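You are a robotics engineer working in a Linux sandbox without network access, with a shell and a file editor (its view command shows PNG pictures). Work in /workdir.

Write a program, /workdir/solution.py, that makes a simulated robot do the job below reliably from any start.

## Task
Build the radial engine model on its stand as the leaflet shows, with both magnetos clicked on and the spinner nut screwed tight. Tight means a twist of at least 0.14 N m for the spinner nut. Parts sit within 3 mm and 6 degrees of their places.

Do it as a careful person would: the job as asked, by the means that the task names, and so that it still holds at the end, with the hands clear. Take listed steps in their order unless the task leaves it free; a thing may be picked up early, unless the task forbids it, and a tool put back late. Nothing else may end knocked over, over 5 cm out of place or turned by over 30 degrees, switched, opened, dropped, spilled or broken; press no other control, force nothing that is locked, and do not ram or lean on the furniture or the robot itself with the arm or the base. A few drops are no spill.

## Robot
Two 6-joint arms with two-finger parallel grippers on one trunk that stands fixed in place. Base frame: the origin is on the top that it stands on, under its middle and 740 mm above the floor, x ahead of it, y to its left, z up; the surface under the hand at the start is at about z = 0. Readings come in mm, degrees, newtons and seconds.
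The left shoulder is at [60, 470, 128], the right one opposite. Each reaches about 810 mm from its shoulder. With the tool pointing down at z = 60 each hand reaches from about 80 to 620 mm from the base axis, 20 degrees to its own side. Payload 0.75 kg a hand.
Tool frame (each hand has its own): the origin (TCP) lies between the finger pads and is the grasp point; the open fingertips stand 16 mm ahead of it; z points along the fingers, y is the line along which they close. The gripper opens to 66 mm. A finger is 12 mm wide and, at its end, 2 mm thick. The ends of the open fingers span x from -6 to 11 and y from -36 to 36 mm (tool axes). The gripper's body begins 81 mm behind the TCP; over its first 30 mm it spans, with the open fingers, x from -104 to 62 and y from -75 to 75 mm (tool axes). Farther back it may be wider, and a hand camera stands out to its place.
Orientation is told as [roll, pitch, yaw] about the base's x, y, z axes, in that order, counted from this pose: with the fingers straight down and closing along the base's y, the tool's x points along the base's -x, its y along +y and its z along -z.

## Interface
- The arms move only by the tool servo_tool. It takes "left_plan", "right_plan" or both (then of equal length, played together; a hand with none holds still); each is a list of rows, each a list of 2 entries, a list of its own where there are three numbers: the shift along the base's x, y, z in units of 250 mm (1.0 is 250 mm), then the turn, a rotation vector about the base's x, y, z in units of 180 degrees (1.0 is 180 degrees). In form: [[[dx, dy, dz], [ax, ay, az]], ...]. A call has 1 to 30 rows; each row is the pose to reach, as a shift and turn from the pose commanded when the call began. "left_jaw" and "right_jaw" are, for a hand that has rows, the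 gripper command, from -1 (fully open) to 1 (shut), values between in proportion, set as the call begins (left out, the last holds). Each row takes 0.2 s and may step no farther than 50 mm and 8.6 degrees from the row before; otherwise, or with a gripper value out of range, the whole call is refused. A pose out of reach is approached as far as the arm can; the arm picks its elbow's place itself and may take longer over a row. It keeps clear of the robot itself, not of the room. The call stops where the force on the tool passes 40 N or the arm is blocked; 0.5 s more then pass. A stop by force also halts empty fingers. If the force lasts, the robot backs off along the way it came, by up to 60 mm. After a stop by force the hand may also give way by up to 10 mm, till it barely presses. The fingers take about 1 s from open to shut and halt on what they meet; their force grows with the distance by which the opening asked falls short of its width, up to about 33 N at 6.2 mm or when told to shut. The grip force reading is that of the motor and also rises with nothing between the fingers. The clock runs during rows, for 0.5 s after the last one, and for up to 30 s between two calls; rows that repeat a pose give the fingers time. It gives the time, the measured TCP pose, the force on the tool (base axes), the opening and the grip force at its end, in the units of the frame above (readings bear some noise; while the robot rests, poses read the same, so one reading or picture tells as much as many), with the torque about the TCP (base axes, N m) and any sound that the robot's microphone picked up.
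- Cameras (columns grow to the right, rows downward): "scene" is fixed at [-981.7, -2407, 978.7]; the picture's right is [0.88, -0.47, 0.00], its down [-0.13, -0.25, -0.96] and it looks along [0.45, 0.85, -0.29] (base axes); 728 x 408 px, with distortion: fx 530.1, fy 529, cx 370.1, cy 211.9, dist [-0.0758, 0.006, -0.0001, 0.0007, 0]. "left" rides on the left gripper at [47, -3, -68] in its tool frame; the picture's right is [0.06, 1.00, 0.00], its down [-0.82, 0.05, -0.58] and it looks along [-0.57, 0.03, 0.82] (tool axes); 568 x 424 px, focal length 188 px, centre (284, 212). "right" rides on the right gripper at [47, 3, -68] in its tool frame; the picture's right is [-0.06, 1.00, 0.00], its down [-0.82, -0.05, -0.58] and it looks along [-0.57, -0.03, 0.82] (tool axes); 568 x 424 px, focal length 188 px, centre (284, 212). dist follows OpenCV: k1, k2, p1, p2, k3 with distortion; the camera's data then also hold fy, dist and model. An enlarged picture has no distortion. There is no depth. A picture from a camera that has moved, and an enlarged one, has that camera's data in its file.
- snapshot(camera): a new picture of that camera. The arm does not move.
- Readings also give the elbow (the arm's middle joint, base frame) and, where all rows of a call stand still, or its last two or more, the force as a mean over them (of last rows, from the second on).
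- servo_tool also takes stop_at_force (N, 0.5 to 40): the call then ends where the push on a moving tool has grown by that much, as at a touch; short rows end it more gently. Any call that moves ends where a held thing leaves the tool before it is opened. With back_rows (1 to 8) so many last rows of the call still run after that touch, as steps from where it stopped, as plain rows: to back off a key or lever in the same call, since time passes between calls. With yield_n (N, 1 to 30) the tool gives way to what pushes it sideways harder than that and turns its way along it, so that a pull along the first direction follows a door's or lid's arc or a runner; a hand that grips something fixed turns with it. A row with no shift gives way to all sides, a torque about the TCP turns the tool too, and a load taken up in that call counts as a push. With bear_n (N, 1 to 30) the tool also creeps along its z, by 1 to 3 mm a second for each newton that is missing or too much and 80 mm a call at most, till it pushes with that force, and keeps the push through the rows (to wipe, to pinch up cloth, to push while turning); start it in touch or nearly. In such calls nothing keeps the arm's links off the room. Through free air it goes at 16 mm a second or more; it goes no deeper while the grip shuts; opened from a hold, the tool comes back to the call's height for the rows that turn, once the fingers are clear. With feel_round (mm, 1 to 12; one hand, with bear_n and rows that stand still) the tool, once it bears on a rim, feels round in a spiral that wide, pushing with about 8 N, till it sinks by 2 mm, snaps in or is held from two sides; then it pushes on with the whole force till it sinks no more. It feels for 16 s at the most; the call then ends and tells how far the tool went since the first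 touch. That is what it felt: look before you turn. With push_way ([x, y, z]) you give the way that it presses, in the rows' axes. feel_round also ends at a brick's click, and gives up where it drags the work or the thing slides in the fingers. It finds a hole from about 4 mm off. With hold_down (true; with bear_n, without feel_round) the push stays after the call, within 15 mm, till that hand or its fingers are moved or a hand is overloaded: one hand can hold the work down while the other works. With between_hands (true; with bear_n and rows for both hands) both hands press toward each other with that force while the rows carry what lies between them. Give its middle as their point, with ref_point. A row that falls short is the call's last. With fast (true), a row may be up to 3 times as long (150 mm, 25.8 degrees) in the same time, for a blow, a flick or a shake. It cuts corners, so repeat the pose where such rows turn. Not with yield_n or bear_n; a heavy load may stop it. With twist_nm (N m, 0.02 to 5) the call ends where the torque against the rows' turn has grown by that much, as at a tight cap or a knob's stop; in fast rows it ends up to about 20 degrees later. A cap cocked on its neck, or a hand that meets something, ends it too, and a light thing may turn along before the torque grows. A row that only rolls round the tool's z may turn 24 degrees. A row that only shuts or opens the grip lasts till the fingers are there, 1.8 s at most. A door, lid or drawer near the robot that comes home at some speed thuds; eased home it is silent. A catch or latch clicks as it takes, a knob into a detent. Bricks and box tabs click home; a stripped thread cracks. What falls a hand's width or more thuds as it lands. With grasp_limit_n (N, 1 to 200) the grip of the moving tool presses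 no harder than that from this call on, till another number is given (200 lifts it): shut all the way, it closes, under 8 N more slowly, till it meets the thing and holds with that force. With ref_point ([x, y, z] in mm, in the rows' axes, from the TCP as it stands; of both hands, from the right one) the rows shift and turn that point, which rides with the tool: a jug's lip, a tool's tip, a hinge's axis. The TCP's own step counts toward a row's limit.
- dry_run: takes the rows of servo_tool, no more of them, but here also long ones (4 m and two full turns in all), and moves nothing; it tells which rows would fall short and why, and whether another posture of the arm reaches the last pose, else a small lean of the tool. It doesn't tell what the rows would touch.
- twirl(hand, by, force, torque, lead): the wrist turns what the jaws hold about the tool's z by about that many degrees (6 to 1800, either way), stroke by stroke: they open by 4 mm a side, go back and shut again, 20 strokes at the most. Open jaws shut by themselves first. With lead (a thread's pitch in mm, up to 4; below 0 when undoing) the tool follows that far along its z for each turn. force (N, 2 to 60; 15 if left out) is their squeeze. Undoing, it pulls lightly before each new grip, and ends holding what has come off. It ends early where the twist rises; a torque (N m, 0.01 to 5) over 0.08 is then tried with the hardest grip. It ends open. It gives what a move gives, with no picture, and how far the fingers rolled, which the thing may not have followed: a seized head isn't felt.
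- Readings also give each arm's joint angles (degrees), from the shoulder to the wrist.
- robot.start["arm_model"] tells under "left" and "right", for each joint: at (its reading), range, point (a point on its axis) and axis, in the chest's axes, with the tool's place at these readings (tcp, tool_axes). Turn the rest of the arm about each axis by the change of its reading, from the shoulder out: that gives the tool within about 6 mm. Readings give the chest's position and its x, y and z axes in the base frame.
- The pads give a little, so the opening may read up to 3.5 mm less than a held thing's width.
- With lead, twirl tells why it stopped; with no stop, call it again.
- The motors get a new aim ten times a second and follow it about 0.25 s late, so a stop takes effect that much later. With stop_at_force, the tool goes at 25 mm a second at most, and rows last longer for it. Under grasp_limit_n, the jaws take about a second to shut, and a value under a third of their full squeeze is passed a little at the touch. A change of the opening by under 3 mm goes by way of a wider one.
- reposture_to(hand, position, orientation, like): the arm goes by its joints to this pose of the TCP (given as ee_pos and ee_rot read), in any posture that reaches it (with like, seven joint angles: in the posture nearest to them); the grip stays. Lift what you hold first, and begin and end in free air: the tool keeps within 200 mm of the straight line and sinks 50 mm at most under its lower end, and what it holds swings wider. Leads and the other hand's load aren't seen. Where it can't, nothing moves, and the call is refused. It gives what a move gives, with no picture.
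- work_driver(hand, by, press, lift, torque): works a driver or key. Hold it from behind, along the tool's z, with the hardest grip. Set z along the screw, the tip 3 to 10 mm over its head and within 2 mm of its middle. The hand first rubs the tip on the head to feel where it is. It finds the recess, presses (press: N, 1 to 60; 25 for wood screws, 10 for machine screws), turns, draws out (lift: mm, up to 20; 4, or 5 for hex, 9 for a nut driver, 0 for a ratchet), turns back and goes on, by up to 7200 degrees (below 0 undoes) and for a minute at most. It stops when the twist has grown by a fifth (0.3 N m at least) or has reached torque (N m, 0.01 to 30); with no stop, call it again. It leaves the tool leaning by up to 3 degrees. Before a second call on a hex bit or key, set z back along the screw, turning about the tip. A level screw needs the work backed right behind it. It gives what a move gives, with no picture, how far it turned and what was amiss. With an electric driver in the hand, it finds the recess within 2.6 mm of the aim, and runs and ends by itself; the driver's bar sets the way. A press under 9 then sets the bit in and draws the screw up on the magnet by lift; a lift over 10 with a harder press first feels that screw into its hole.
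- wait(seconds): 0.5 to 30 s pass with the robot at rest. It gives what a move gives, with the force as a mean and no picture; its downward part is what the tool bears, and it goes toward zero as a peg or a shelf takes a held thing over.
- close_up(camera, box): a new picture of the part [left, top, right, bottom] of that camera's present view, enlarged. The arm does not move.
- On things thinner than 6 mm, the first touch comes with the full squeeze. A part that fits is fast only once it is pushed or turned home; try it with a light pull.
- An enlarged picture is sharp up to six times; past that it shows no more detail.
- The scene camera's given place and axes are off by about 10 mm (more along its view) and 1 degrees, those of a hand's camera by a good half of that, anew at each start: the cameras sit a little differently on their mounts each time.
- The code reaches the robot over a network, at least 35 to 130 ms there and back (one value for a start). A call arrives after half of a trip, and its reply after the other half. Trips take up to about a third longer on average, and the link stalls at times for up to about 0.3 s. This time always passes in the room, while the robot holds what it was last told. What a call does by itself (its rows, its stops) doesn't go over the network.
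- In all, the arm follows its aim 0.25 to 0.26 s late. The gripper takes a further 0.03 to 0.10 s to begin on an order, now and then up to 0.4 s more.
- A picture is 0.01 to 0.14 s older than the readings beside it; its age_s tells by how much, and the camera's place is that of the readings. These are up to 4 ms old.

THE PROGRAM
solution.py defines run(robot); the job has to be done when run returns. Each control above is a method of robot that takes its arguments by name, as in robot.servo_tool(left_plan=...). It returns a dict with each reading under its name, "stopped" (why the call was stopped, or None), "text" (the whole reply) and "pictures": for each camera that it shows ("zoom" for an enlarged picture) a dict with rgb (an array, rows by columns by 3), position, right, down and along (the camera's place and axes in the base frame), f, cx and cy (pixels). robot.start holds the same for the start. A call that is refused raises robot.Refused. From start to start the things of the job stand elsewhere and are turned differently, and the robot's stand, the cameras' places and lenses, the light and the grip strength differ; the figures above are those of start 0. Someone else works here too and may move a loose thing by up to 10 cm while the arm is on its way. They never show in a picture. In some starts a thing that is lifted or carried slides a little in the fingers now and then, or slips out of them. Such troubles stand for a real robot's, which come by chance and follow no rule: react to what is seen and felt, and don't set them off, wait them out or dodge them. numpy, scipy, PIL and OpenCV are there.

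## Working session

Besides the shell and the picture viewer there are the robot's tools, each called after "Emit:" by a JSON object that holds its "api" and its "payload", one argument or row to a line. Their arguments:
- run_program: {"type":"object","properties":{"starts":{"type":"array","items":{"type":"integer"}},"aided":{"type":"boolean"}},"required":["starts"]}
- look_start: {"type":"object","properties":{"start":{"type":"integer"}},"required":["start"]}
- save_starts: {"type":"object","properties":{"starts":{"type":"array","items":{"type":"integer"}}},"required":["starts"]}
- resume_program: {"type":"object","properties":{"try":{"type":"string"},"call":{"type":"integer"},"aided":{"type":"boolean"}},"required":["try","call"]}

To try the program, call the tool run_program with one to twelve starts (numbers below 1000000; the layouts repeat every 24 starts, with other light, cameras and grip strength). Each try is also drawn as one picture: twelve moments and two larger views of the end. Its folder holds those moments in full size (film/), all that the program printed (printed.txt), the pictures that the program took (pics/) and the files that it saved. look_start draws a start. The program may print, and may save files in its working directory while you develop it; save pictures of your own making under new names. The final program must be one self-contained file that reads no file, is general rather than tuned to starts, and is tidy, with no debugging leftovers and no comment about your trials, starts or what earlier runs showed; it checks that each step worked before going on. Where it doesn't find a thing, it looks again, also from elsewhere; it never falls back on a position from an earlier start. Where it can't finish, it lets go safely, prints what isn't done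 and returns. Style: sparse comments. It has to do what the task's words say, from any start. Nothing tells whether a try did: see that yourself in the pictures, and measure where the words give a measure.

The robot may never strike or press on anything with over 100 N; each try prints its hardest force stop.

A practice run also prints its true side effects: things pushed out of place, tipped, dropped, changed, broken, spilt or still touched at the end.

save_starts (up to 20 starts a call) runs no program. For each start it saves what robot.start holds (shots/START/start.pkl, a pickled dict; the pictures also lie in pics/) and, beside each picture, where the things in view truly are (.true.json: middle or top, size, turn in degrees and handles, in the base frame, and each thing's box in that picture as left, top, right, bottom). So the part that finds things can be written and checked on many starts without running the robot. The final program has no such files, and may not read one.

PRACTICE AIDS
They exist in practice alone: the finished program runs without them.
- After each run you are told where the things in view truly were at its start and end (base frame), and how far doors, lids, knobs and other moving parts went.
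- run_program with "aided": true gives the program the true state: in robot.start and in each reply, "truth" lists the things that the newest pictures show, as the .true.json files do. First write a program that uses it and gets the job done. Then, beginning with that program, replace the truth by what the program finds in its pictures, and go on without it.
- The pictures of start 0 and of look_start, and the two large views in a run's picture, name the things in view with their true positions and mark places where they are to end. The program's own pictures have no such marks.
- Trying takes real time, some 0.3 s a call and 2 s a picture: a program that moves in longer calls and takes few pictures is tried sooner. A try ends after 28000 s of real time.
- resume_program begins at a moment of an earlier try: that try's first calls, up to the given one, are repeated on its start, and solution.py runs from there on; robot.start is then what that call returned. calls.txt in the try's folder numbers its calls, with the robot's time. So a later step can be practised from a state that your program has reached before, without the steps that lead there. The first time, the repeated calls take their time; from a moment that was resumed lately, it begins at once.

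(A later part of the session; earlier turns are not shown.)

```bash
cd /workdir/dev; cat src/10_geom* src/20_shape* src/27_kinds* src/40_arm*
```

```text
"""Builds the radial engine model on its stand, in the leaflet's order.

Lengths are in mm and angles in degrees; a pose is a 4 x 4 matrix in the base frame.
"""
import collections
import functools
import itertools

import cv2
import numpy as np
from numpy.linalg import inv, norm
from scipy.optimize import least_squares
from scipy.sparse.csgraph import dijkstra
from scipy.spatial import ConvexHull
from scipy.spatial.transform import Rotation

EYE = np.eye(4)
UP = np.array([0.0, 0.0, 1.0])


class Trouble(Exception):
    """A step did not work out."""


# ---------------------------------------------------------------- geometry

def shift(x=0.0, y=0.0, z=0.0):
    pose = np.eye(4)
    pose[:3, 3] = x, y, z
    return pose


def turn(x=0.0, y=0.0, z=0.0):
    pose = np.eye(4)
    pose[:3, :3] = cv2.Rodrigues(np.radians([x, y, z]))[0]
    return pose


def twist(v):
    return shift(*v[:3]) @ turn(*v[3:])


def untwist(pose):
    return np.r_[pose[:3, 3], Rotation.from_matrix(pose[:3, :3]).as_rotvec(degrees=True)]


def flat(x, y, yaw=0.0, z=0.0):
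    return shift(x, y, z) @ turn(z=yaw)


def moved(pose, points):
    return np.asarray(points, float) @ pose[:3, :3].T + pose[:3, 3]


def yaw_of(pose):
    return np.degrees(np.arctan2(pose[1, 0], pose[0, 0]))


def tilt_of(pose):
    return np.degrees(np.arccos(np.clip(pose[2, 2], -1, 1)))


def wrap(angle, period=360.0):
    return (angle + period / 2) % period - period / 2


def unit(v):
    return v / np.maximum(norm(v, axis=-1, keepdims=True), 1e-9)


def radial(degrees):
    a = np.radians(degrees)
    return np.stack([np.cos(a), np.sin(a), 0 * a], -1)


def around(n):
    return (np.arange(n) + 0.5) * 360 / n


def pointing(yaw, lean=0.0):
    """Tool orientation: fingers down, camera looking along yaw, tips leaning that way."""
    return turn(z=yaw) @ turn(y=180 - lean)


# ---------------------------------------------------------------- shapes

class Shape:
    """The visible edges of a rigid thing, and convex solids that fill it."""

    def __init__(self):
        self.points, self.tangents = np.zeros((0, 3)), np.zeros((0, 3))
        self.flanks, self.tubes, self.solids = [], [], []
        self.corners = np.zeros((0, 3))

    def curve(self, points, tangents, at=EYE):
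        self.points = np.vstack([self.points, moved(at, points)])
        self.tangents = np.vstack([self.tangents, tangents @ at[:3, :3].T])

    def circle(self, r, z, n, at=EYE):
        self.curve(r * radial(around(n)) + z * UP, radial(around(n) + 90), at)

    def line(self, a, b, n, at=EYE):
        self.curve(np.linspace(a, b, n + 2)[1:-1], np.tile(unit(np.subtract(b, a)), (n, 1)), at)

    def solid(self, corners, at=EYE):
        corners = moved(at, corners)
        middle = (corners.min(0) + corners.max(0)) / 2
        planes = np.unique(ConvexHull(corners).equations.round(5), axis=0)
        self.solids.append((planes, middle, norm(corners - middle, axis=1).max()))
        self.enclose(corners)

    def enclose(self, corners):
        self.corners = np.vstack([self.corners, corners])
        self.middle = (self.corners.min(0) + self.corners.max(0)) / 2
        self.size = norm(self.corners - self.middle, axis=1).max()

    def box(self, xs, ys, zs, edges=(0, 0, 0), at=EYE):
        """A block; edges gives the number of samples along its edges in x, y and z."""
        corners = list(itertools.product(xs, ys, zs))
        for a, b in itertools.combinations(corners, 2):
            differ = np.flatnonzero(np.not_equal(a, b))
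            if len(differ) == 1 and edges[differ[0]]:
                self.line(a, b, edges[differ[0]], at)
        self.solid(corners, at)

    def lathe(self, profile, rims=(), flanks=(), at=EYE):
        """A turned body; rims and flanks give the number of edge samples along its profile."""
        for (r, z), n in zip(profile, rims):
            if n:
                self.circle(r, z, n, at)
        for a, b, n in zip(profile, profile[1:], flanks):
            if n:
                self.flanks.append((a, b, (np.arange(n)[:, None] + 0.5) / n, at, inv(at)))
        self.solid(np.vstack([r * radial(around(24)) + z * UP for r, z in profile]), at)

    def torus(self, radius, r, n):
        self.tubes.append((radius * radial(around(n)) + r * UP, radial(around(n) + 90), r))
        section = np.array([(radius + r * c, 0, r + r * s) for c, s, _ in radial(around(8))])
        for angle in around(18):
            self.solid(np.vstack([section, moved(turn(z=20), section)]), turn(z=angle))

    def add(self, shape, at=EYE):
        self.curve(shape.points, shape.tangents, at)
        self.flanks += [(a, b, steps, at @ place, inv(at @ place)) for a, b, steps, place, _ in shape.flanks]
        self.tubes += [(moved(at, core), along @ at[:3, :3].T, r) for core, along, r in shape.tubes]
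        self.solids += [(planes @ inv(at), moved(at, middle), size) for planes, middle, size in shape.solids]
        self.enclose(moved(at, shape.corners))

    def outline(self, eye):
        """Edge points and their tangents as seen from eye, hidden ones included."""
        points, tangents = [self.points], [self.tangents]
        for (r0, z0), (r1, z1), steps, at, back in self.flanks:
            x, y, z = moved(back, eye)
            cosine = (r0 + (r1 - r0) * (z - z0) / (z1 - z0)) / (np.hypot(x, y) + 1e-9)
            for sign in (-1, 1):
                angle = np.arctan2(y, x) + sign * np.arccos(np.clip(cosine, -1, 1))
                out = radial(np.degrees(angle)) * (abs(cosine) < 1)
                a, b = moved(at, [r0 * out + z0 * UP, r1 * out + z1 * UP])
                points.append(a + steps * (b - a))
                tangents.append(np.tile(unit(b - a), (len(steps), 1)))
        for core, along, r in self.tubes:
            sight = eye - core
            sight -= along * (sight * along).sum(1, keepdims=True)
            sine = np.minimum(r / norm(sight, axis=1, keepdims=True), 1)
            side = np.sqrt(1 - sine ** 2) * np.cross(unit(sight), along)
            for sign in (-1, 1):
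                points.append(core + r * (sine * unit(sight) + sign * side))
                tangents.append(along)
        return np.vstack(points), np.vstack(tangents)

    def hides(self, points, eye, margin=-0.15):
        hidden = np.zeros(len(points), bool)
        rays = unit(points - eye)
        for planes, middle, size in self.solids:
            to = middle - eye
            near = ~hidden & (to @ to - (rays @ to) ** 2 < (size + 2) ** 2)
            if near.any():
                a = points[near] @ planes[:, :3].T + planes[:, 3] - margin
                b = planes[:, :3] @ eye + planes[:, 3] - margin
                cut = a / (a - b + 1e-12)
                crossed = np.where(a > 0, cut, 0).max(1) < np.where(b > 0, cut, 1).min(1)
                hidden[near] = crossed & ~((a > 0) & (b > 0)).any(1)
        return hidden

    def distance(self, centres, radii, most):
        """Roughly how near the balls come, capped at most; negative inside."""
        near = norm(centres - self.middle, axis=1) - radii < self.size + most
        centres, radii = centres[near], radii[near]
        for planes, middle, size in self.solids if len(radii) else ():
            near = ((centres - middle) ** 2).sum(1) < (size + radii + max(most, 0)) ** 2
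            if near.any():
                most = min(most, ((centres[near] @ planes[:, :3].T + planes[:, 3]).max(1) - radii[near]).min())
        return most

# Colours, as ranges of log(red / blue), of the tint from green to purple, and of the log brightness over the ground.
BLACK = (-0.12, 0.25), (-0.04, 0.05), (-9, -0.4)
GREY = (-0.12, 0.2), (-0.02, 0.04), (-0.45, 9)
BLUE = (-0.45, -0.16), (-0.07, 0.02), (-0.4, 9)
BRASS = (0.6, 1.6), (-0.5, -0.2), (-9, 9)
COPPER = (0.58, 1.4), (-0.17, 0.02), (-9, 9)
BROWN = (0.35, 0.8), (0.03, 0.13), (-9, 0)
RED = (0.8, 2.0), (0.28, 0.8), (-9, 9)

PAD = np.array([4.0, 0.0, 11.0])  # where the fingers press, in tool axes


class Grip:
    """The tool's pose in a part's axes, the part's width there, and how much another grip is preferred.

    spread is how much wider than the part the fingers open to take it.
    """

    def __init__(self, tool, width, cost=0.0, spread=12.0):
        self.tool, self.width, self.cost, self.spread = tool, width, cost, spread


class Kind:
    """A kind of part.

    seats are its places on the stand. It is lowered onto one from the height over, first meets the stand
    at the height entry and is let go at the height rest. spots are points on it with their colours, period
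    is the turn after which it looks the same (0 if it is round), marks are the edges that tell how a nearly
    round part is turned, and key is the mouth of its hole.
    """

    def __init__(self, name, shape, seats, heights, grips, spots, period=0, marks=None, key=(0, 0, 0)):
        self.name, self.shape, self.seats = name, shape, seats
        self.over, self.entry, self.rest = heights
        self.grips, self.spots, self.period, self.marks, self.key = grips, spots, period, marks, key
        self.turns = [turn(z=yaw) for yaw in range(0, 360, period or 15)]
        cells = np.unique(shape.corners // 6, axis=0, return_index=True)[1]
        points = np.vstack([shape.corners[cells], shape.points[::5], [solid[1] for solid in shape.solids]])
        self.balls = np.c_[points, np.ones(len(points))]


class Thing:
    """A part at a pose, with its seat on the stand if it is mounted there."""

    def __init__(self, kind, pose, seat=None):
        self.kind, self.pose, self.seat = kind, pose, seat

    @property
    def raised(self):
        return self.pose[2, 3] > 18


def grips(x, y, tips, width, yaws, leans=(-30, -20, -10, 0, 10, 20, 28, 36), rolls=(0,), cost=0.0):
    """Ways to hold a part at x, y with the fingertips at that height on it."""
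    heights = [tips + 5 * abs(sine) + (15.6 - PAD[2]) * cosine for cosine, sine, _ in radial(leans)]
    return [Grip(shift(x, y, z + abs(roll) / 12) @ pointing(yaw, lean) @ turn(x=roll) @ shift(*-PAD), width,
                 cost + (lean / 18) ** 2 + abs(roll) / 3 + (12 - spread) / 2, spread)
            for yaw in yaws for roll in rolls for lean, z in zip(leans, heights) for spread in (12, 7)]


def dots(colour, r, z, n):
    return [(colour, point) for point in r * radial(around(n)) + z * UP]


EXHAUST = Kind("exhaust ring", exhaust_shape(), [shift(z=21.8)], (134, 8, 7.5),
               grips(77.9, 0, 2.2, 12, (90, -90)), dots(BROWN, 78, 6, 8))
CYLINDER = Kind("cylinder", cylinder_shape(), [turn(z=90 + 40 * k) @ shift(59.2, 0, 33.9) for k in range(9)],
                (45, 11, 0),
                grips(17, 0, 9, 26.5, (180,)) + grips(17, 0, 9, 26.5, (0,), cost=2)
                + grips(-27, 0, 7, 12, (0, 180), (-20, 0, 20), range(-36, 37, 12), cost=6),
                [(BLACK, (-9, 0, 14)), (BLACK, (-1, 0, 14)), (GREY, (-22, 0, 14)), (GREY, (-33, 0, 14)),
                 (GREY, (18, 7, 18)), (GREY, (18, -7, 18))], 360, key=(-28.2, 0, 7))
CRANKCASE = Kind("front crankcase", crankcase_shape(), [shift(z=51.4)], (104, 86, 0),
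                 grips(0, 0, 18.5, 34, range(-45, 46, 15)), dots(BLUE, 32, 14, 6) + dots(BLUE, 10, 28, 2),
                 180, crankcase_marks())
IGNITION = Kind("ignition ring", ignition_shape(), [shift(z=59.4)], (96, 8, 0),
                grips(0, 52, 9, 13, (90, -90)) + grips(0, 51, 11.5, 13, (0, 180), cost=0.5),
                dots(COPPER, 46.7, 3.5, 8), 180, ignition_marks())
MAGNETO = Kind("magneto", magneto_shape(), [shift(x, 0, 67.3) for x in (29, -29)], (40, 7, 0),
               grips(0, 0, 7, 16, (0,)), dots(RED, 4, 11, 4))
GEAR = Kind("gear housing", gear_shape(), [shift(z=81.4)], (74, 56, 0),
            grips(0, 0, 2.5, 37, (0,)), dots(GREY, 8, 21.7, 3) + dots(GREY, 13, 11, 4))
SPACER = Kind("brass spacer", spacer_shape(), [shift(z=103.4)], (52, 34, 0),
              grips(0, 0, 3, 18, (0,)), dots(BRASS, 5.5, 8, 4))
PROPELLER = Kind("propeller", propeller_shape(), [shift(z=115.4)], (40, 22, 0),
                 grips(0, 0, 4, 28, (-27, -14, 0, 14, 27), rolls=(-6, 0, 6))
                 + [grip for x in (-24, 24, -55, 55) for grip in grips(x, 0, 2, 12.5 + abs(x) / 5.5, (0,), cost=abs(x) / 3)],
                 [(COPPER, (x, 0, 7)) for x in (-30, 30, -52, 52, -74, 74)], 180)
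SPINNER = Kind("spinner nut", spinner_shape(), [shift(z=129.4)], (27, 9, 7),
               grips(0, 0, 3.5, 27, (0,)), dots(GREY, 6, 16, 4))
KINDS = EXHAUST, CYLINDER, CRANKCASE, IGNITION, MAGNETO, GEAR, SPACER, PROPELLER, SPINNER

# ---------------------------------------------------------------- moving

UPPER_ARM, ELBOW_STEP, FOREARM, HAND = 300.0, 59.55, 300.0, 199.7
LOWEST = np.array([-150, -95, 26, -165, -95, -169])
HIGHEST = np.array([150, 67, 170, 165, 122, 169])
PLAY = np.array([0.28, 0.58, 0.47, 0.1, 0.1, 0.28])  # how far each joint trails its command
SAG = np.array([0, 1.0, 0.56, 0.65, 0.45, 0])
SIDEWAYS = np.array([1, 0, 0, 1, 0, 1])
SHAKE = np.linspace(0.75, 0.12, 10) * (-1) ** np.arange(10)
WIDEST = 66.0
STILL = [[0, 0, 0], [0, 0, 0]]
UPPER_BALLS = np.array([(0, 0, 225, 22), (0, 0, 300, 28), (ELBOW_STEP, 0, 300, 45)])
FORE_BALLS = np.array([(0, 0, z, 30) for z in range(60, 241, 45)], float)
PALM_BALLS = np.array([(-82, 0, -120, 32), (-50, 0, -122, 20), (52, 0, -81, 15), (32, 0, -88, 10), (0, 0, -120, 32),
                       (0, 0, -160, 38), (0, 0, -200, 38),
                       *((x, y, -88, 14.5) for x in (-10, 10) for y in range(-64, 65, 16)),
                       *((x, y, -93, 14) for x in (-30, 30) for y in range(-40, 41, 16))])
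FINGER_BALLS = np.array([(x, y, z, r) for xs, y, z, r in (
    ((0, 3, 5.5, 8.4), 1.3, 14.3, 1.3), ((0, 3, 5.5, 8.2), 2.2, 10.8, 2.1), ((0, 4, 8), 3.3, 6.5, 3.1),
    ((-1, 3.5, 8), 5, 0.5, 4.5), ((-1.5, 7.5), 7.5, -8, 6.5), ((-2, 8), 10.5, -19, 9), ((-4, 10), 14, -33, 12),
    ((-8, 14), 16, -50, 13), ((-10, 10), 16, -68, 13)) for x in xs])


def hand_balls(gap):
    finger = FINGER_BALLS + [0, gap / 2, 0, 0]
    return np.vstack([PALM_BALLS, finger, finger * [1, -1, 1, 1]])


class Link:
    """The robot, with its latest readings and what it has heard."""

    def __init__(self, robot):
        self.robot, self.now, self.heard = robot, robot.start, ""

    def call(self, control, **arguments):
        try:
            reply = getattr(self.robot, control)(**arguments)
        except self.robot.Refused as refusal:
            raise Trouble(f"{control} was refused: {refusal}") from refusal
        if "left_ee_pos" in reply:
            self.now = reply
        self.heard += str(reply.get("heard", ""))
        return reply


class Arm:
    """One arm. Poses given to it and by it are true ones: its calibration is applied here."""

    def __init__(self, link, name):
        self.link, self.name = link, name
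        self.side = -1 if name == "left" else 1
        start = link.robot.start
        self.shoulder = np.add(start["arm_model"][name]["point"][1], np.round(start["chest position"]))
        self.lens = start["pictures"][name]
        self.given_mount = inv(self.read_pose()) @ self.camera_pose(self.lens)
        self.errors = np.zeros(24)  # joint offsets, joint flex, camera mount, foot
        self.held = self.hold = self.grip = None  # the thing in the fingers, its pose in tool axes, its grip
        self.balked = False  # whether that thing would not go on as it is held
        self.reset()

    def reading(self, what):
        return np.array(self.link.now[f"{self.name}_{what}"], float)

    @property
    def gap(self):
        return float(self.reading("finger_gap"))

    def read_pose(self):
        pose = shift(*self.reading("ee_pos"))
        pose[:3, :3] = Rotation.from_euler("xyz", self.reading("ee_rot"), degrees=True).as_matrix()
        return pose @ turn(y=180)

    @staticmethod
    def camera_pose(picture):
        pose = shift(*picture["position"])
        axes = np.array([picture["right"], picture["down"], picture["along"]]).T
        pose[:3, :3] = Rotation.from_matrix(axes).as_matrix()
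        return pose

    def links(self, q):
        upper = flat(*self.shoulder[:2], self.side * q[0], self.shoulder[2]) @ turn(y=q[1])
        fore = upper @ shift(ELBOW_STEP, 0, UPPER_ARM) @ turn(y=q[2])
        wrist = fore @ flat(0, 0, self.side * q[3], FOREARM) @ turn(y=q[4])
        return upper, fore, wrist @ flat(0, 0, self.side * q[5], HAND)

    def forward(self, q):
        return self.links(q)[2]

    def balls(self, q, hand):
        """Balls (x, y, z, radius) that fill the arm and the given hand."""
        links = [self.foot() @ link for link in self.links(q + self.bias(q))]
        return np.vstack([np.c_[moved(link, balls[:, :3]), balls[:, 3]]
                          for link, balls in zip(links, (UPPER_BALLS, FORE_BALLS, hand))])

    def heading(self, point):
        return np.degrees(np.arctan2(point[1] - self.shoulder[1], point[0] - self.shoulder[0]))

    def inverse(self, pose):
        """Joint angles for a pose; one out of reach gives a straight elbow."""
        x, y, z = pose[:3, 3] - HAND * pose[:3, 2] - self.shoulder
        upper, kink = np.hypot(UPPER_ARM, ELBOW_STEP), np.arctan2(ELBOW_STEP, UPPER_ARM)
        cosine = (x * x + y * y + z * z - upper ** 2 - FOREARM ** 2) / (2 * upper * FOREARM)
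        bend = np.arccos(np.clip(cosine, -1, 1))
        rise = np.arctan2(np.hypot(x, y), z) - np.arctan2(FOREARM * np.sin(bend), upper + FOREARM * np.cos(bend))
        waist, shoulder, elbow = np.degrees([np.arctan2(y, x), rise - kink, bend + kink])
        w = (turn(z=waist) @ turn(y=shoulder + elbow)).T @ pose
        wrist = np.degrees([np.arctan2(w[1, 2], w[0, 2]), np.arccos(np.clip(w[2, 2], -1, 1)),
                            np.arctan2(w[2, 1], -w[2, 0])])
        return np.r_[waist, shoulder, elbow, wrist] * [self.side, 1, 1, self.side, 1, self.side]

    def load(self, q):
        """Each joint's share of the arm's weight."""
        upper, fore, roll, pitch = np.radians([q[1] + 11.3, q[1] + q[2], q[3], q[4]])
        out = np.sin(fore) * np.cos(pitch) + np.cos(fore) * np.sin(pitch) * np.cos(roll)
        return np.array([0, np.sin(upper) + 0.55 * np.sin(fore) + 0.12 * out, np.sin(fore) + 0.22 * out,
                         -np.sin(roll) * np.sin(pitch), out, 0])

    def bias(self, q):
        return self.errors[:6] + self.errors[6:12] * self.load(q)

    def mount(self):
        return self.given_mount @ twist(self.errors[12:18])

    def foot(self):
        return shift(*self.shoulder) @ twist(self.errors[18:]) @ shift(*-self.shoulder)

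    def true_pose(self, q):
        return self.foot() @ self.forward(q + self.bias(q))

    def joints_for(self, pose):
        q = self.inverse(inv(self.foot()) @ pose)
        return q - self.bias(q - self.errors[:6])

    def joints(self):
        return self.inverse(self.read_pose())

    def pose(self):
        return self.true_pose(self.joints())

    def leeway(self, pose):
        """Degrees left to the nearest joint limit; negative where the pose is out of reach."""
        q = self.joints_for(pose)
        return min((q - LOWEST).min(), (HIGHEST - q).min())

    def reset(self):
        """Estimates the standing command, which the robot does not tell, from where the arm rests."""
        self.trail = np.zeros(6)
        self.command = self.joints() - SAG * self.load(self.joints())

    def anchor(self, share):
        q = self.joints()
        self.command = self.command + share * (q + self.trail - SAG * self.load(q) - self.command)

    def rows(self, commands):
        start = self.forward(self.command)
        return [[((pose - start)[:3, 3] / 250).tolist(), (untwist(pose @ inv(start))[3:] / 180).tolist()]
                for pose in map(self.forward, commands)]

    def allows(self, pose):
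        """Whether the robot lets the hand come that near to its own body."""
        rows = self.rows(np.linspace(self.command, self.joints_for(pose), 5)[1:])
        return "no clear posture" not in self.link.call("dry_run", **{f"{self.name}_plan": rows})["text"]

    def play(self, path, gap=None, shake=(), lead=12, **options):
        """Goes through joint targets, one a row; lead is how fast it makes up for friction when a joint reverses."""
        before, commands = self.command - self.trail + SAG * self.load(self.command), []
        for q, jolt in itertools.zip_longest(np.clip(path, LOWEST - 3, HIGHEST + 3), shake, fillvalue=0):
            self.trail = np.clip(self.trail + lead * np.where(abs(q - before) > 0.03, q - before, 0), -PLAY, PLAY)
            self.trail *= 1 - SIDEWAYS * bool(jolt)
            commands.append(q + self.trail - SAG * self.load(q) + SIDEWAYS * jolt)
            before = q
        for k in range(0, len(commands), 30):
            reply = self.servo(self.rows(commands[k:k + 30]), gap, **options)
            self.command = commands[:k + 30][-1]
            if reply["stopped"] or "out of reach" in reply["text"]:
                self.reset()
                return False
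        return True

    def steps(self, a, b, pace=1.0):
        """Joint targets from a to b, short enough for rows."""
        poses = [self.forward(q) for q in np.linspace(a, b, 7)]
        moves = np.array([untwist(inv(p) @ q) for p, q in zip(poses, poses[1:])])
        longest = max(norm(moves[:, :3], axis=1).max() / 34, norm(moves[:, 3:], axis=1).max() / 6.2)
        return list(np.linspace(a, b, int(6 * longest / pace) + 2)[1:])

    def go(self, way, pace=1.0, rest=2, **options):
        """Goes through joint stations, slowing at each."""
        path = [self.joints()]
        for q in way:
            path += self.steps(path[-1], q, pace)
            path.insert(-1, 0.25 * path[-2] + 0.75 * path[-1])
        return self.play(path[1:] + path[-1:] * rest, **options)

    def glide(self, *poses, step=10.0, start=None, rest=2, **options):
        """Goes in straight lines through the poses, by about step mm a row."""
        path = []
        for a, b in zip((self.pose() if start is None else start, *poses), poses):
            move = untwist(inv(a) @ b)
            rows = int(max(norm(move[:3]) / step, norm(move[3:]) / 4)) + 1
            path += [self.joints_for(a @ twist(move * k / rows)) for k in range(1, rows + 1)]
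        return self.play(path + path[-1:] * rest, **options)

    def settle(self, goal, point, within):
        """Comes down to a pose, again and again, until a point that rides with the tool is that near, sideways.

        Friction holds the joints that swing the hand sideways wherever they stop; a fading shake centres them.
        """
        for k in range(9):
            miss = moved(goal, point) - moved(self.pose(), point)
            out, aside, up = moved(turn(z=-self.heading(goal[:3, 3])), miss) / (within * (1 + k / 8))
            tilt = norm(untwist(inv(goal) @ self.pose())[3:])
            note("   settle", np.array([out, aside, up]) * (within * (1 + k / 8)), tilt, self.joints() - self.joints_for(goal))  #dbg
            if k:
                self.anchor(max(0.7 / k, 0.45))
                if abs(aside) < 1 and abs(out) < 2 and abs(up) < 8 and tilt < 2.5 * within:
                    return
            shake = SHAKE if not k or abs(aside) > 0.8 or tilt > 2 * within else ()
            heights = np.r_[np.linspace(max(-miss[2], 6), 12, len(shake) or 3), np.linspace(12, 0, 6), 0]
            if not self.play([self.joints_for(shift(z=z) @ goal) for z in heights], shake=shake):
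                raise Trouble(f"the {self.name} hand met something")

    def servo(self, rows, gap=None, **options):
        if gap is not None:
            options[f"{self.name}_jaw"] = float(np.clip(1 - 2 * gap / WIDEST, -1, 1))
        return self.link.call("servo_tool", **{f"{self.name}_plan": rows}, **options)

    def jaws(self, gap):
        self.servo([STILL] * 5, gap)

    def look(self, points):
        """A picture, enlarged round the given points."""
        size = np.array(self.lens["rgb"].shape[1::-1])
        local = moved(inv(self.pose() @ self.mount()), points)
        pixels = self.lens["f"] * local[:, :2] / np.maximum(local[:, 2:], 5) + [self.lens["cx"], self.lens["cy"]]
        low, high = np.clip(pixels.min(0) - 8, 0, size), np.clip(pixels.max(0) + 8, 0, size)
        half = size / 2 * np.clip(((high - low) / size).max(), 1 / 6, 1)
        middle = np.clip((low + high) / 2, half, size - half)
        if half[0] < 0.45 * size[0]:
            return self.view(self.close_up(middle - half, middle + half))
        return self.view(self.link.call("snapshot", camera=self.name)["pictures"][self.name])

    def look_wide(self):
        """The whole view at twice the sharpness, pieced together from its quarters."""
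        size = np.array(self.lens["rgb"].shape[1::-1])
        quarters = [[self.close_up(size * [i, k] / 2, size * [i + 1, k + 1] / 2) for i in (0, 1)] for k in (0, 1)]
        return self.view(dict(quarters[0][0], rgb=np.vstack([np.hstack([q["rgb"] for q in row]) for row in quarters])))

    def close_up(self, low, high):
        box = [int(round(v)) for v in (*low, *high)]
        return self.link.call("close_up", camera=self.name, box=box)["pictures"]["zoom"]

    def view(self, picture):
        read = self.camera_pose(picture) @ inv(self.given_mount)
        read[:3, 3] = self.reading("ee_pos")
        return View(picture, self, self.inverse(read))
```

```bash
cd /workdir/dev; cat src/60_bench* src/65_calib* src/75_plan*
```

```text
# ---------------------------------------------------------------- the bench

MARGIN = 14.0  # kept from everything while travelling
FOOT_RADIUS = 105.0
JOINT_WEIGHTS = np.array([7, 7, 5.5, 3.5, 4, 2.5])  # about how far a degree of each joint moves the hand


def block(xs, ys, zs):
    shape = Shape()
    shape.box(xs, ys, zs)
    return shape


def post(*steps):
    shape = Shape()
    for radius, top in steps:
        shape.lathe([(radius, -20), (radius, top)])
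    return shape


MAST = post((50, 75), (22, 700))
ARM_FOOT = post((FOOT_RADIUS, 10), (78, 72), (52, 150))
HAND_BLOCK = block((-105, 65), (-76, 76), (-235, 16))
SIDE_WALL = block((-400, 1000), (0, 300), (0, 900))
BACK_WALL = block((0, 300), (-1200, 1200), (0, 900))
CLUTTER = block((-100, 900), (-900, 900), (-300, 38))


class Bench:
    """What is known of the workplace, and how to move through it."""

    def __init__(self, robot):
        self.link = Link(robot)
        self.arms = self.left, self.right = Arm(self.link, "left"), Arm(self.link, "right")
        self.things, self.lost_at = [], []
        self.snags = collections.Counter()  # what speaks against grasps that were tried before
        self.stand = self.leaflet = None
        self.wall = self.left.shoulder[1] + FOOT_RADIUS

    def scenery(self, but=()):
        """Shapes and poses of all that stands on the bench."""
        known = [(MAST, EYE), (STAND, self.stand), (LEAFLET, self.leaflet)]
        known += [(ARM_FOOT, shift(*arm.shoulder[:2])) for arm in self.arms]
        known += [(thing.kind.shape, thing.pose) for thing in self.things if thing not in but]
        return [(shape, pose) for shape, pose in known if pose is not None]

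    def loose(self, kind):
        return [thing for thing in self.things if thing.kind is kind and thing.seat is None]

    def free_seats(self, kind):
        return [Thing(kind, self.stand @ seat, seat) for seat in kind.seats
                if not any(thing.seat is seat for thing in self.things)]

    def lose(self, thing):
        self.things.remove(thing)
        self.lost_at.append(thing.pose[:3, 3])

    def model(self, but=()):
        """The stand with all that is mounted on it."""
        shape = Shape()
        shape.add(STAND)
        for thing in self.things:
            if thing.seat is not None and thing not in but:
                shape.add(thing.kind.shape, inv(self.stand) @ thing.pose)
        return shape

    def move_stand(self, pose):
        for thing in self.things:
            if thing.seat is not None:
                thing.pose = pose @ inv(self.stand) @ thing.pose
        self.stand = pose

    def obstacles(self, arm, but=(), parked=False):
        other = self.right if arm is self.left else self.left
        back = shift(470) @ turn(y=29) if self.leaflet is None else self.leaflet @ shift(200)
        known = self.scenery(but) + [(SIDE_WALL, shift(y=self.wall)), (BACK_WALL, back),
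                                     (HAND_BLOCK, parking(other) if parked else other.pose())]
        return [(shape, inv(pose)) for shape, pose in known]

    def travel(self, arm, goal, gap=None):
        """Goes to a pose round all that is known, with whatever the hand holds."""
        obstacles, hand = self.obstacles(arm, [arm.held]), hand_balls(arm.gap)
        early = gap is not None and clearance(arm.balls(arm.joints(), hand_balls(gap)), obstacles, 50) > 40
        if early:
            hand = np.vstack([hand, hand_balls(gap)])
        if arm.held:
            load = arm.held.kind.balls
            hand = np.vstack([hand, np.c_[moved(arm.hold, load[:, :3]), load[:, 3]]])
        ways = (route(arm, goal, hand, obstacles, margin) for margin in (MARGIN, 9, 5))
        way = next((way for way in ways if way is not None), None)
        if way is None:
            raise Trouble(f"the {arm.name} hand has no clear way")
        if not arm.go(way, gap=gap if early else None):
            raise Trouble(f"the {arm.name} hand was stopped on its way")
        arm.anchor(0.35)
        if gap is not None and abs(arm.gap - gap) > 2:
            arm.jaws(gap)

    def park(self, arm):
        if norm((arm.pose() - parking(arm))[:3, 3]) > 30:
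            self.travel(arm, parking(arm))

    def use(self, arm):
        self.park(self.right if arm is self.left else self.left)
        return arm

    def first_clear(self, arm, poses):
        """The first of these poses that the open hand can take."""
        obstacles, hand = self.obstacles(arm, [arm.held]), hand_balls(WIDEST)
        for pose in poses:
            if arm.leeway(pose) > 2 and clearance(arm.balls(arm.joints_for(pose), hand), obstacles, 25) > 20:
                return pose
        return None

    def hover(self, arm, point, distance, swing):
        """Goes to look at a point of the table from as steeply above as the arm can get."""
        tries = itertools.product((0, 10, -10, 20, -20, 30, -30, 40, -40), (0, 30, -30, 60, -60, 90, -90))
        pose = self.first_clear(arm, (shift(*point[:2]) @ pointing(arm.heading(point) + swing + yaw, lean)
                                      @ shift(z=-distance)
                                      for lean, yaw in sorted(tries, key=lambda t: abs(t[0]) + abs(t[1]) / 4)))
        if pose is not None:
            self.travel(arm, pose, None if arm.held else WIDEST)
        return pose is not None

    def scan(self, arm, point, distance, swing):
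        return [arm.look_wide()] if self.hover(arm, point, distance, swing) else []


def parking(arm):
    return shift(*(arm.shoulder + 250 * radial(5 * arm.side))[:2], 250) @ pointing(5 * arm.side)


def clearance(balls, obstacles, most=MARGIN):
    for shape, back in obstacles:
        most = shape.distance(moved(back, balls[:, :3]), balls[:, 3], most)
    return most


def lowest(balls):
    return (balls[:, 2] - balls[:, 3]).min()


def stations(arm, ends):
    """Joint angles beside and above the straight way between two others."""
    found = []
    for q in np.linspace(*ends, 3):
        pose = arm.true_pose(q)
        out = (pose[:3, 3] - arm.shoulder) * [1, 1, 0]
        for pull, z in itertools.product((0, 0.3, 0.65, 1), (pose[2, 3] + 15, 130, 190, 250)):
            found.append(arm.joints_for(shift(*(pull * (380 * unit(out) - out) + (z - pose[2, 3]) * UP)) @ pose))
        found += [q + [aside, -back, 0, 0, back, 0] for aside in (-7, 0, 7) for back in (1, 6, 12)]
    return [q for q in found if (q > LOWEST).all() and (q < HIGHEST).all()]


def route(arm, goal, hand, obstacles, margin):
    """The shortest way that keeps the margin, except near its ends, as joint angles; None if there is none."""
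    ends = [arm.joints(), arm.joints_for(goal)]
    rooms = [clearance(arm.balls(q, hand), obstacles) - 1 for q in ends]
    obstacles = obstacles + [(CLUTTER, shift(z=max(0, 54 - min(lowest(arm.balls(q, hand)) for q in ends))))]

    def clear(joints):
        needs = [min(margin, *(rooms + 0.15 * norm((q - ends) * JOINT_WEIGHTS, axis=1))) for q in joints]
        swept = np.vstack([arm.balls(q, hand) + [0, 0, 0, need] for q, need in zip(joints, needs)])
        return clearance(swept, obstacles, 0) >= 0

    def between(a, b):
        return np.linspace(a, b, int(norm((a - b) * JOINT_WEIGHTS) / 12) + 3)

    if clear(between(*ends)):
        return ends[1:]
    nodes = np.array(ends + [q for q in stations(arm, ends) if clear([q])])
    lengths = norm((nodes[:, None] - nodes) * JOINT_WEIGHTS, axis=2) + 40
    checked = set()
    while len(checked) < 250:
        before = dijkstra(lengths, indices=1, return_predecessors=True)[1]
        if before[0] < 0:
            break
        way = [0]
        while way[-1] != 1:
            way.append(before[way[-1]])
        legs = [leg for leg in zip(way, way[1:]) if leg not in checked]
        if not legs:
            return nodes[way[1:]]
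        a, b = min(legs, key=lambda leg: lengths[leg])
        checked.add((a, b))
        if not clear(between(nodes[a], nodes[b])):
            lengths[a, b] = lengths[b, a] = 0
    return None

# ---------------------------------------------------------------- calibration

ERROR_SLACK = np.array([1.5, 1, 1, 3, 3, 3, 1e-3, 0.15, 0.15, 0.3, 0.3, 1e-3,
                        4, 4, 4, 0.7, 0.7, 0.7, 4, 4, 4, 0.5, 0.5, 1e-3])
FREE = (30, 30, 30, 6, 6, 6)
STAND_SIGHTS = (  # arm, swing round the stand, lean, roll
    ("left", 0, 20, 0), ("left", -45, 10, 0), ("left", 0, 0, 100), ("left", 0, -20, 0), ("left", 45, 10, 0),
    ("left", 0, 0, -100), ("right", 0, 32, 0), ("right", -35, 20, 0), ("right", 0, 35, 60), ("right", 0, 5, 0),
    ("right", 35, 20, 0), ("right", 0, 35, -60), ("left", 0, 0, 0))


def spot_stand(view):
    """The likeliest place of the stand by its colours: blue within black within brown, on a light bench."""
    step = 4
    grid = np.stack([*np.mgrid[-60:620:step, -340:480:step], np.full((170, 205), 32)], -1)
    seen = view.shows(grid.reshape(-1, 3)).reshape(grid.shape[:2]).astype(np.float32)
    logs = np.log(sample(view.tones, view.pixels(grid)) + 8)
    distance = step * np.hypot(*np.mgrid[-32:33, -32:33])

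    def band(values, inner, outer):
        kernel = ((distance >= inner) & (distance < outer)).astype(np.float32)
        kernel /= kernel.sum()
        share = cv2.filter2D(seen, -1, kernel)
        return np.where(share > 0.45, cv2.filter2D(values * seen, -1, kernel) / (share + 1e-6), np.nan)

    blue, light = logs[..., 2] - logs[..., 0], logs.mean(2)
    score = np.minimum.reduce([band(blue, 0, 36) - band(blue, 48, 66), band(blue, 48, 66) - band(blue, 72, 88),
                               (band(light, 104, 126) - band(light, 48, 88)) / 2])
    score = np.nan_to_num(score, nan=-1)
    best = np.unravel_index(score.argmax(), score.shape)
    return flat(*grid[best][:2])


def fit_stand(view, pose, reach, any_yaw=False, others=()):
    """The stand as an arm that is not yet calibrated sees it."""
    pose = slide(view, STAND, pose, reach, others, (0.9, 0.95, 1, 1.05, 1.1), 3)[1]
    if any_yaw:
        fits = [Fit([view], STAND, pose @ turn(z=yaw), FREE, (6, 4, 2.5, 1.5), others) for yaw in range(0, 40, 8)]
        pose = max(fits, key=lambda fit: fit.quality).pose
    return Fit([view], STAND, pose, FREE, (6, 4, 3, 2, 1.5, 1), others)


class Calibration:
    """Joint offsets, flex, camera mounts and footing of the arms, from sights of the stand."""

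    def __init__(self, arms, stand):
        self.arms, self.stand = arms, stand
        self.sights = []

    def add(self, view, fit):
        floor = np.diag(np.square([0.15] * 3 + [0.05] * 3))
        weight = np.linalg.cholesky(inv(inv(fit.stiffness + 1e-4 * np.eye(6)) + floor)).T
        self.sights.append((view, view.back @ fit.pose, weight))

    def misfits(self):
        for view, seen, weight in self.sights:
            view.place()
            found = view.pose @ seen
            yield weight @ np.r_[found[:3, 3] - self.stand[:3, 3], untwist(found @ inv(self.stand))[3:]]

    def solve(self):
        def residuals(v):
            self.stand = flat(*v[:3])
            for arm, errors in zip(self.arms, v[3:].reshape(2, -1)):
                arm.errors = errors * ERROR_SLACK
            return np.concatenate([v[3:], *(m / (1 + m @ m / 30) ** 0.25 for m in self.misfits())])

        guess = np.concatenate([self.stand[:2, 3], [yaw_of(self.stand)], *(a.errors / ERROR_SLACK for a in self.arms)])
        residuals(least_squares(residuals, guess, method="lm", max_nfev=8 * len(guess)).x)


def first_sight(bench):
    left = bench.use(bench.left)
    for heading, out in ((-58, 400), (-75, 330), (-45, 330), (-65, 470)):
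        bench.travel(left, shift(*(left.shoulder + out * radial(heading))[:2], 260) @ pointing(heading, 4), WIDEST)
        stand = spot_stand(left.look_wide())
        view = left.look(moved(stand, STAND.corners * 1.15))
        fit = fit_stand(view, stand, 40, any_yaw=True)
        note("spot", stand[:2, 3], fit.quality, fit.count)  #dbg
        if fit.quality > 0.58 and fit.count > 330:
            return view, fit
    raise Trouble("the stand was not found")


def calibrate(bench):
    """Finds the stand, and from views all round it what each arm's readings are off by."""
    view, fit = first_sight(bench)
    bench.stand = flat(*fit.pose[:2, 3], yaw_of(fit.pose))
    calibration = Calibration(bench.arms, bench.stand)
    calibration.add(view, fit)
    for name, swing, lean, roll in STAND_SIGHTS:
        arm = bench.use(getattr(bench, name))
        middle = moved(bench.stand, 45 * UP)
        facing = pointing(arm.heading(middle) + swing, lean) @ turn(z=roll)
        poses = (shift(*(middle - moved(facing @ arm.mount(), far * UP))) @ facing for far in range(230, 520, 15))
        pose = bench.first_clear(arm, (pose for pose in poses if pose[2, 3] > 175))
        if pose is not None:
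            bench.travel(arm, pose, WIDEST)
            view = arm.look(moved(bench.stand, STAND.corners * 1.15))
            fit = fit_stand(view, bench.stand, 50)
            if fit.quality < 0.58:
                raise Trouble("the stand is not where it was seen")
            calibration.add(view, fit)
            calibration.solve()
            bench.stand = calibration.stand
    note("misfits", np.array([norm(m) for m in calibration.misfits()]), abs(bench.right.errors / ERROR_SLACK).max())  #dbg
    if max(norm(misfit) for misfit in calibration.misfits()) > 9:
        raise Trouble("the views of the stand disagree")
    views = [view for view, _, _ in calibration.sights]
    bench.stand = best_turn(views, STAND_MARKS, STAND, bench.stand, range(0, 360, 40))
    note("stand", untwist(bench.stand))  #dbg


# ---------------------------------------------------------------- planning

Plan = collections.namedtuple("Plan", "cost arm grip source taken target given", defaults=[None] * 6)
RELEASE = 7.0  # how much wider than a part the fingers open at the least to let it go
OWN_BODY = Shape()  # the room round an arm's foot that the robot keeps its fingers out of
OWN_BODY.solid([np.add(corner, 76 * (cosine * out + sine * UP))
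                for corner in itertools.product((-30, 30), (-22, 22), (-20, 67))
                for out in radial(around(16)) for cosine, sine, _ in radial([0, 30, 60])])


def approach(place, tool):
    """The poses through which the hand comes to a place and leaves it, from near to far."""
    if place.raised:
        return [shift(z=z) @ tool for z in np.linspace(18, place.kind.over, 3)]
    return [shift(z=18) @ tool, shift(z=18) @ tool @ shift(z=38 / tool[2, 2])]


def strain(arm, poses, gap, obstacles, spare):
    """How awkward a run of tool poses is; infinite where the arm cannot take them with that much to spare."""
    leeway = min(arm.leeway(pose) for pose in poses)
    if leeway < 3 * spare - 1:
        return np.inf
    joints = [arm.joints_for(pose) for pose in poses]
    balls = np.vstack([arm.balls(q, hand_balls(gap)) for q in joints])
    balls[:, 3] *= 1.02 + 0.08 * spare
    room = clearance(balls, obstacles + [(OWN_BODY, shift(*-arm.shoulder[:2]))], 8)
    if room < 1.3 * spare - 1:
        return np.inf
    return 8 / (leeway + 3) + (8 - room) ** 2 / 16 + (joints[0][5] / 170) ** 2 + (joints[0][3] / 50) ** 2


def sweep(arm, axis, hold, way):
    """By how many degrees, up to 300, a hand can turn the nut that it holds so: way is -1 to screw it on."""
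    last = arm.joints_for(axis @ inv(hold))
    for angle in range(0, 300, 5):
        pose = axis @ turn(z=way * (angle + 5)) @ inv(hold)
        if arm.leeway(pose) < 0 or abs(arm.joints_for(pose) - last).max() > 30:
            break
        last = arm.joints_for(pose)
    return angle


def free_places(bench, kind, but):
    """Clear places on the table between the arms, the handiest first."""
    middle, size = bench.leaflet[1, 3], norm(kind.shape.corners[:, :2], axis=1).max()
    obstacles = [(shape, inv(pose)) for shape, pose in bench.scenery(but)]
    rated = []
    for x, y in itertools.product(range(130, 450, 20), middle + np.arange(-260, 261, 20)):
        room = clearance(np.array([[x, y, 8, size]]), obstacles, 45)
        if room > 10:
            rated.append((max(norm(arm.shoulder[:2] - (x, y)) for arm in bench.arms) - 2 * room, x, y))
    places = []
    for _, x, y in sorted(rated):
        if all(np.hypot(x - a, y - b) > 60 for a, b in places):
            places.append((x, y))
    return [[Thing(kind, flat(x, y, yaw)) for yaw in range(0, kind.period or 1, 45)] for x, y in places[:8]]


class Planner:
    """Weighs the ways to bring parts of one kind from place to place, with the bench as it is now."""

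    def __init__(self, bench, kind, moving=None):
        self.bench, self.kind, self.moving = bench, kind, moving
        self.ways = sorted(itertools.product(bench.arms, kind.grips), key=lambda way: way[1].cost)
        self.effort = functools.cache(self.effort)
        self.seats = bench.free_seats(kind)
        if kind is CYLINDER and len(self.seats) == len(kind.seats):
            del self.seats[1:]

    def effort(self, arm, grip, place):
        """How awkward it is to hold the part so at this place, and which of the part's turns is best."""
        obstacles = self.bench.obstacles(arm, [place, self.moving], parked=True)
        spread, rest = (grip.spread, 0) if place.seat is None else (RELEASE, max(self.kind.rest - 3, 0))
        options = []
        for k, turned in enumerate(self.kind.turns):
            tool = place.pose @ turned @ grip.tool
            poses = [shift(z=rest) @ tool, *approach(place, tool)]
            cost = strain(arm, poses, grip.width + spread, obstacles, grip in self.kind.grips)
            if self.kind is SPINNER and place.seat is not None and cost < np.inf:
                stroke = sweep(arm, place.pose @ turned @ shift(z=8), inv(grip.tool), -1)
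                cost += 6 - stroke / 50 if stroke >= (120 if grip in self.kind.grips else 90) else np.inf
            options.append((cost + self.bench.snags[arm, grip, place, k], k))
        return min(options)

    def easiest(self, ways, sources, targets):
        best = Plan(np.inf)
        for arm, grip in ways:
            cost, chosen = grip.cost, []
            for places in (sources, targets):
                place, k = None, 0
                if places and cost < best.cost:
                    place = min(places, key=lambda place: self.effort(arm, grip, place)[0])
                    effort, k = self.effort(arm, grip, place)
                    cost += effort
                chosen += [place, k]
            if cost < best.cost:
                best = Plan(cost, arm, grip, *chosen)
        return best

    def stopovers(self):
        """Places on the table from which there is a way to a seat, each with the part's handiest turns."""
        for places in free_places(self.bench, self.kind, [self.moving]):
            costs = [self.easiest(self.ways, [place], self.seats).cost for place in places]
            for most in (min(costs) + 2, 100) if min(costs) < np.inf else ():
                yield [place for place, cost in zip(places, costs) if cost < most]

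    def onward(self, ways, sources, direct=True):
        """The easiest way to the most awkward seat that is to be had, or else to a stopover."""
        plans = [self.easiest(ways, sources, [seat]) for seat in self.seats if direct]
        plans.sort(key=lambda plan: -plan.cost if plan.cost < 5 else plan.cost)
        for plan in itertools.chain(plans, (self.easiest(ways, sources, places) for places in self.stopovers())):
            if plan.arm:
                return plan
        raise Trouble(f"no way was found to mount the {self.kind.name}")
```

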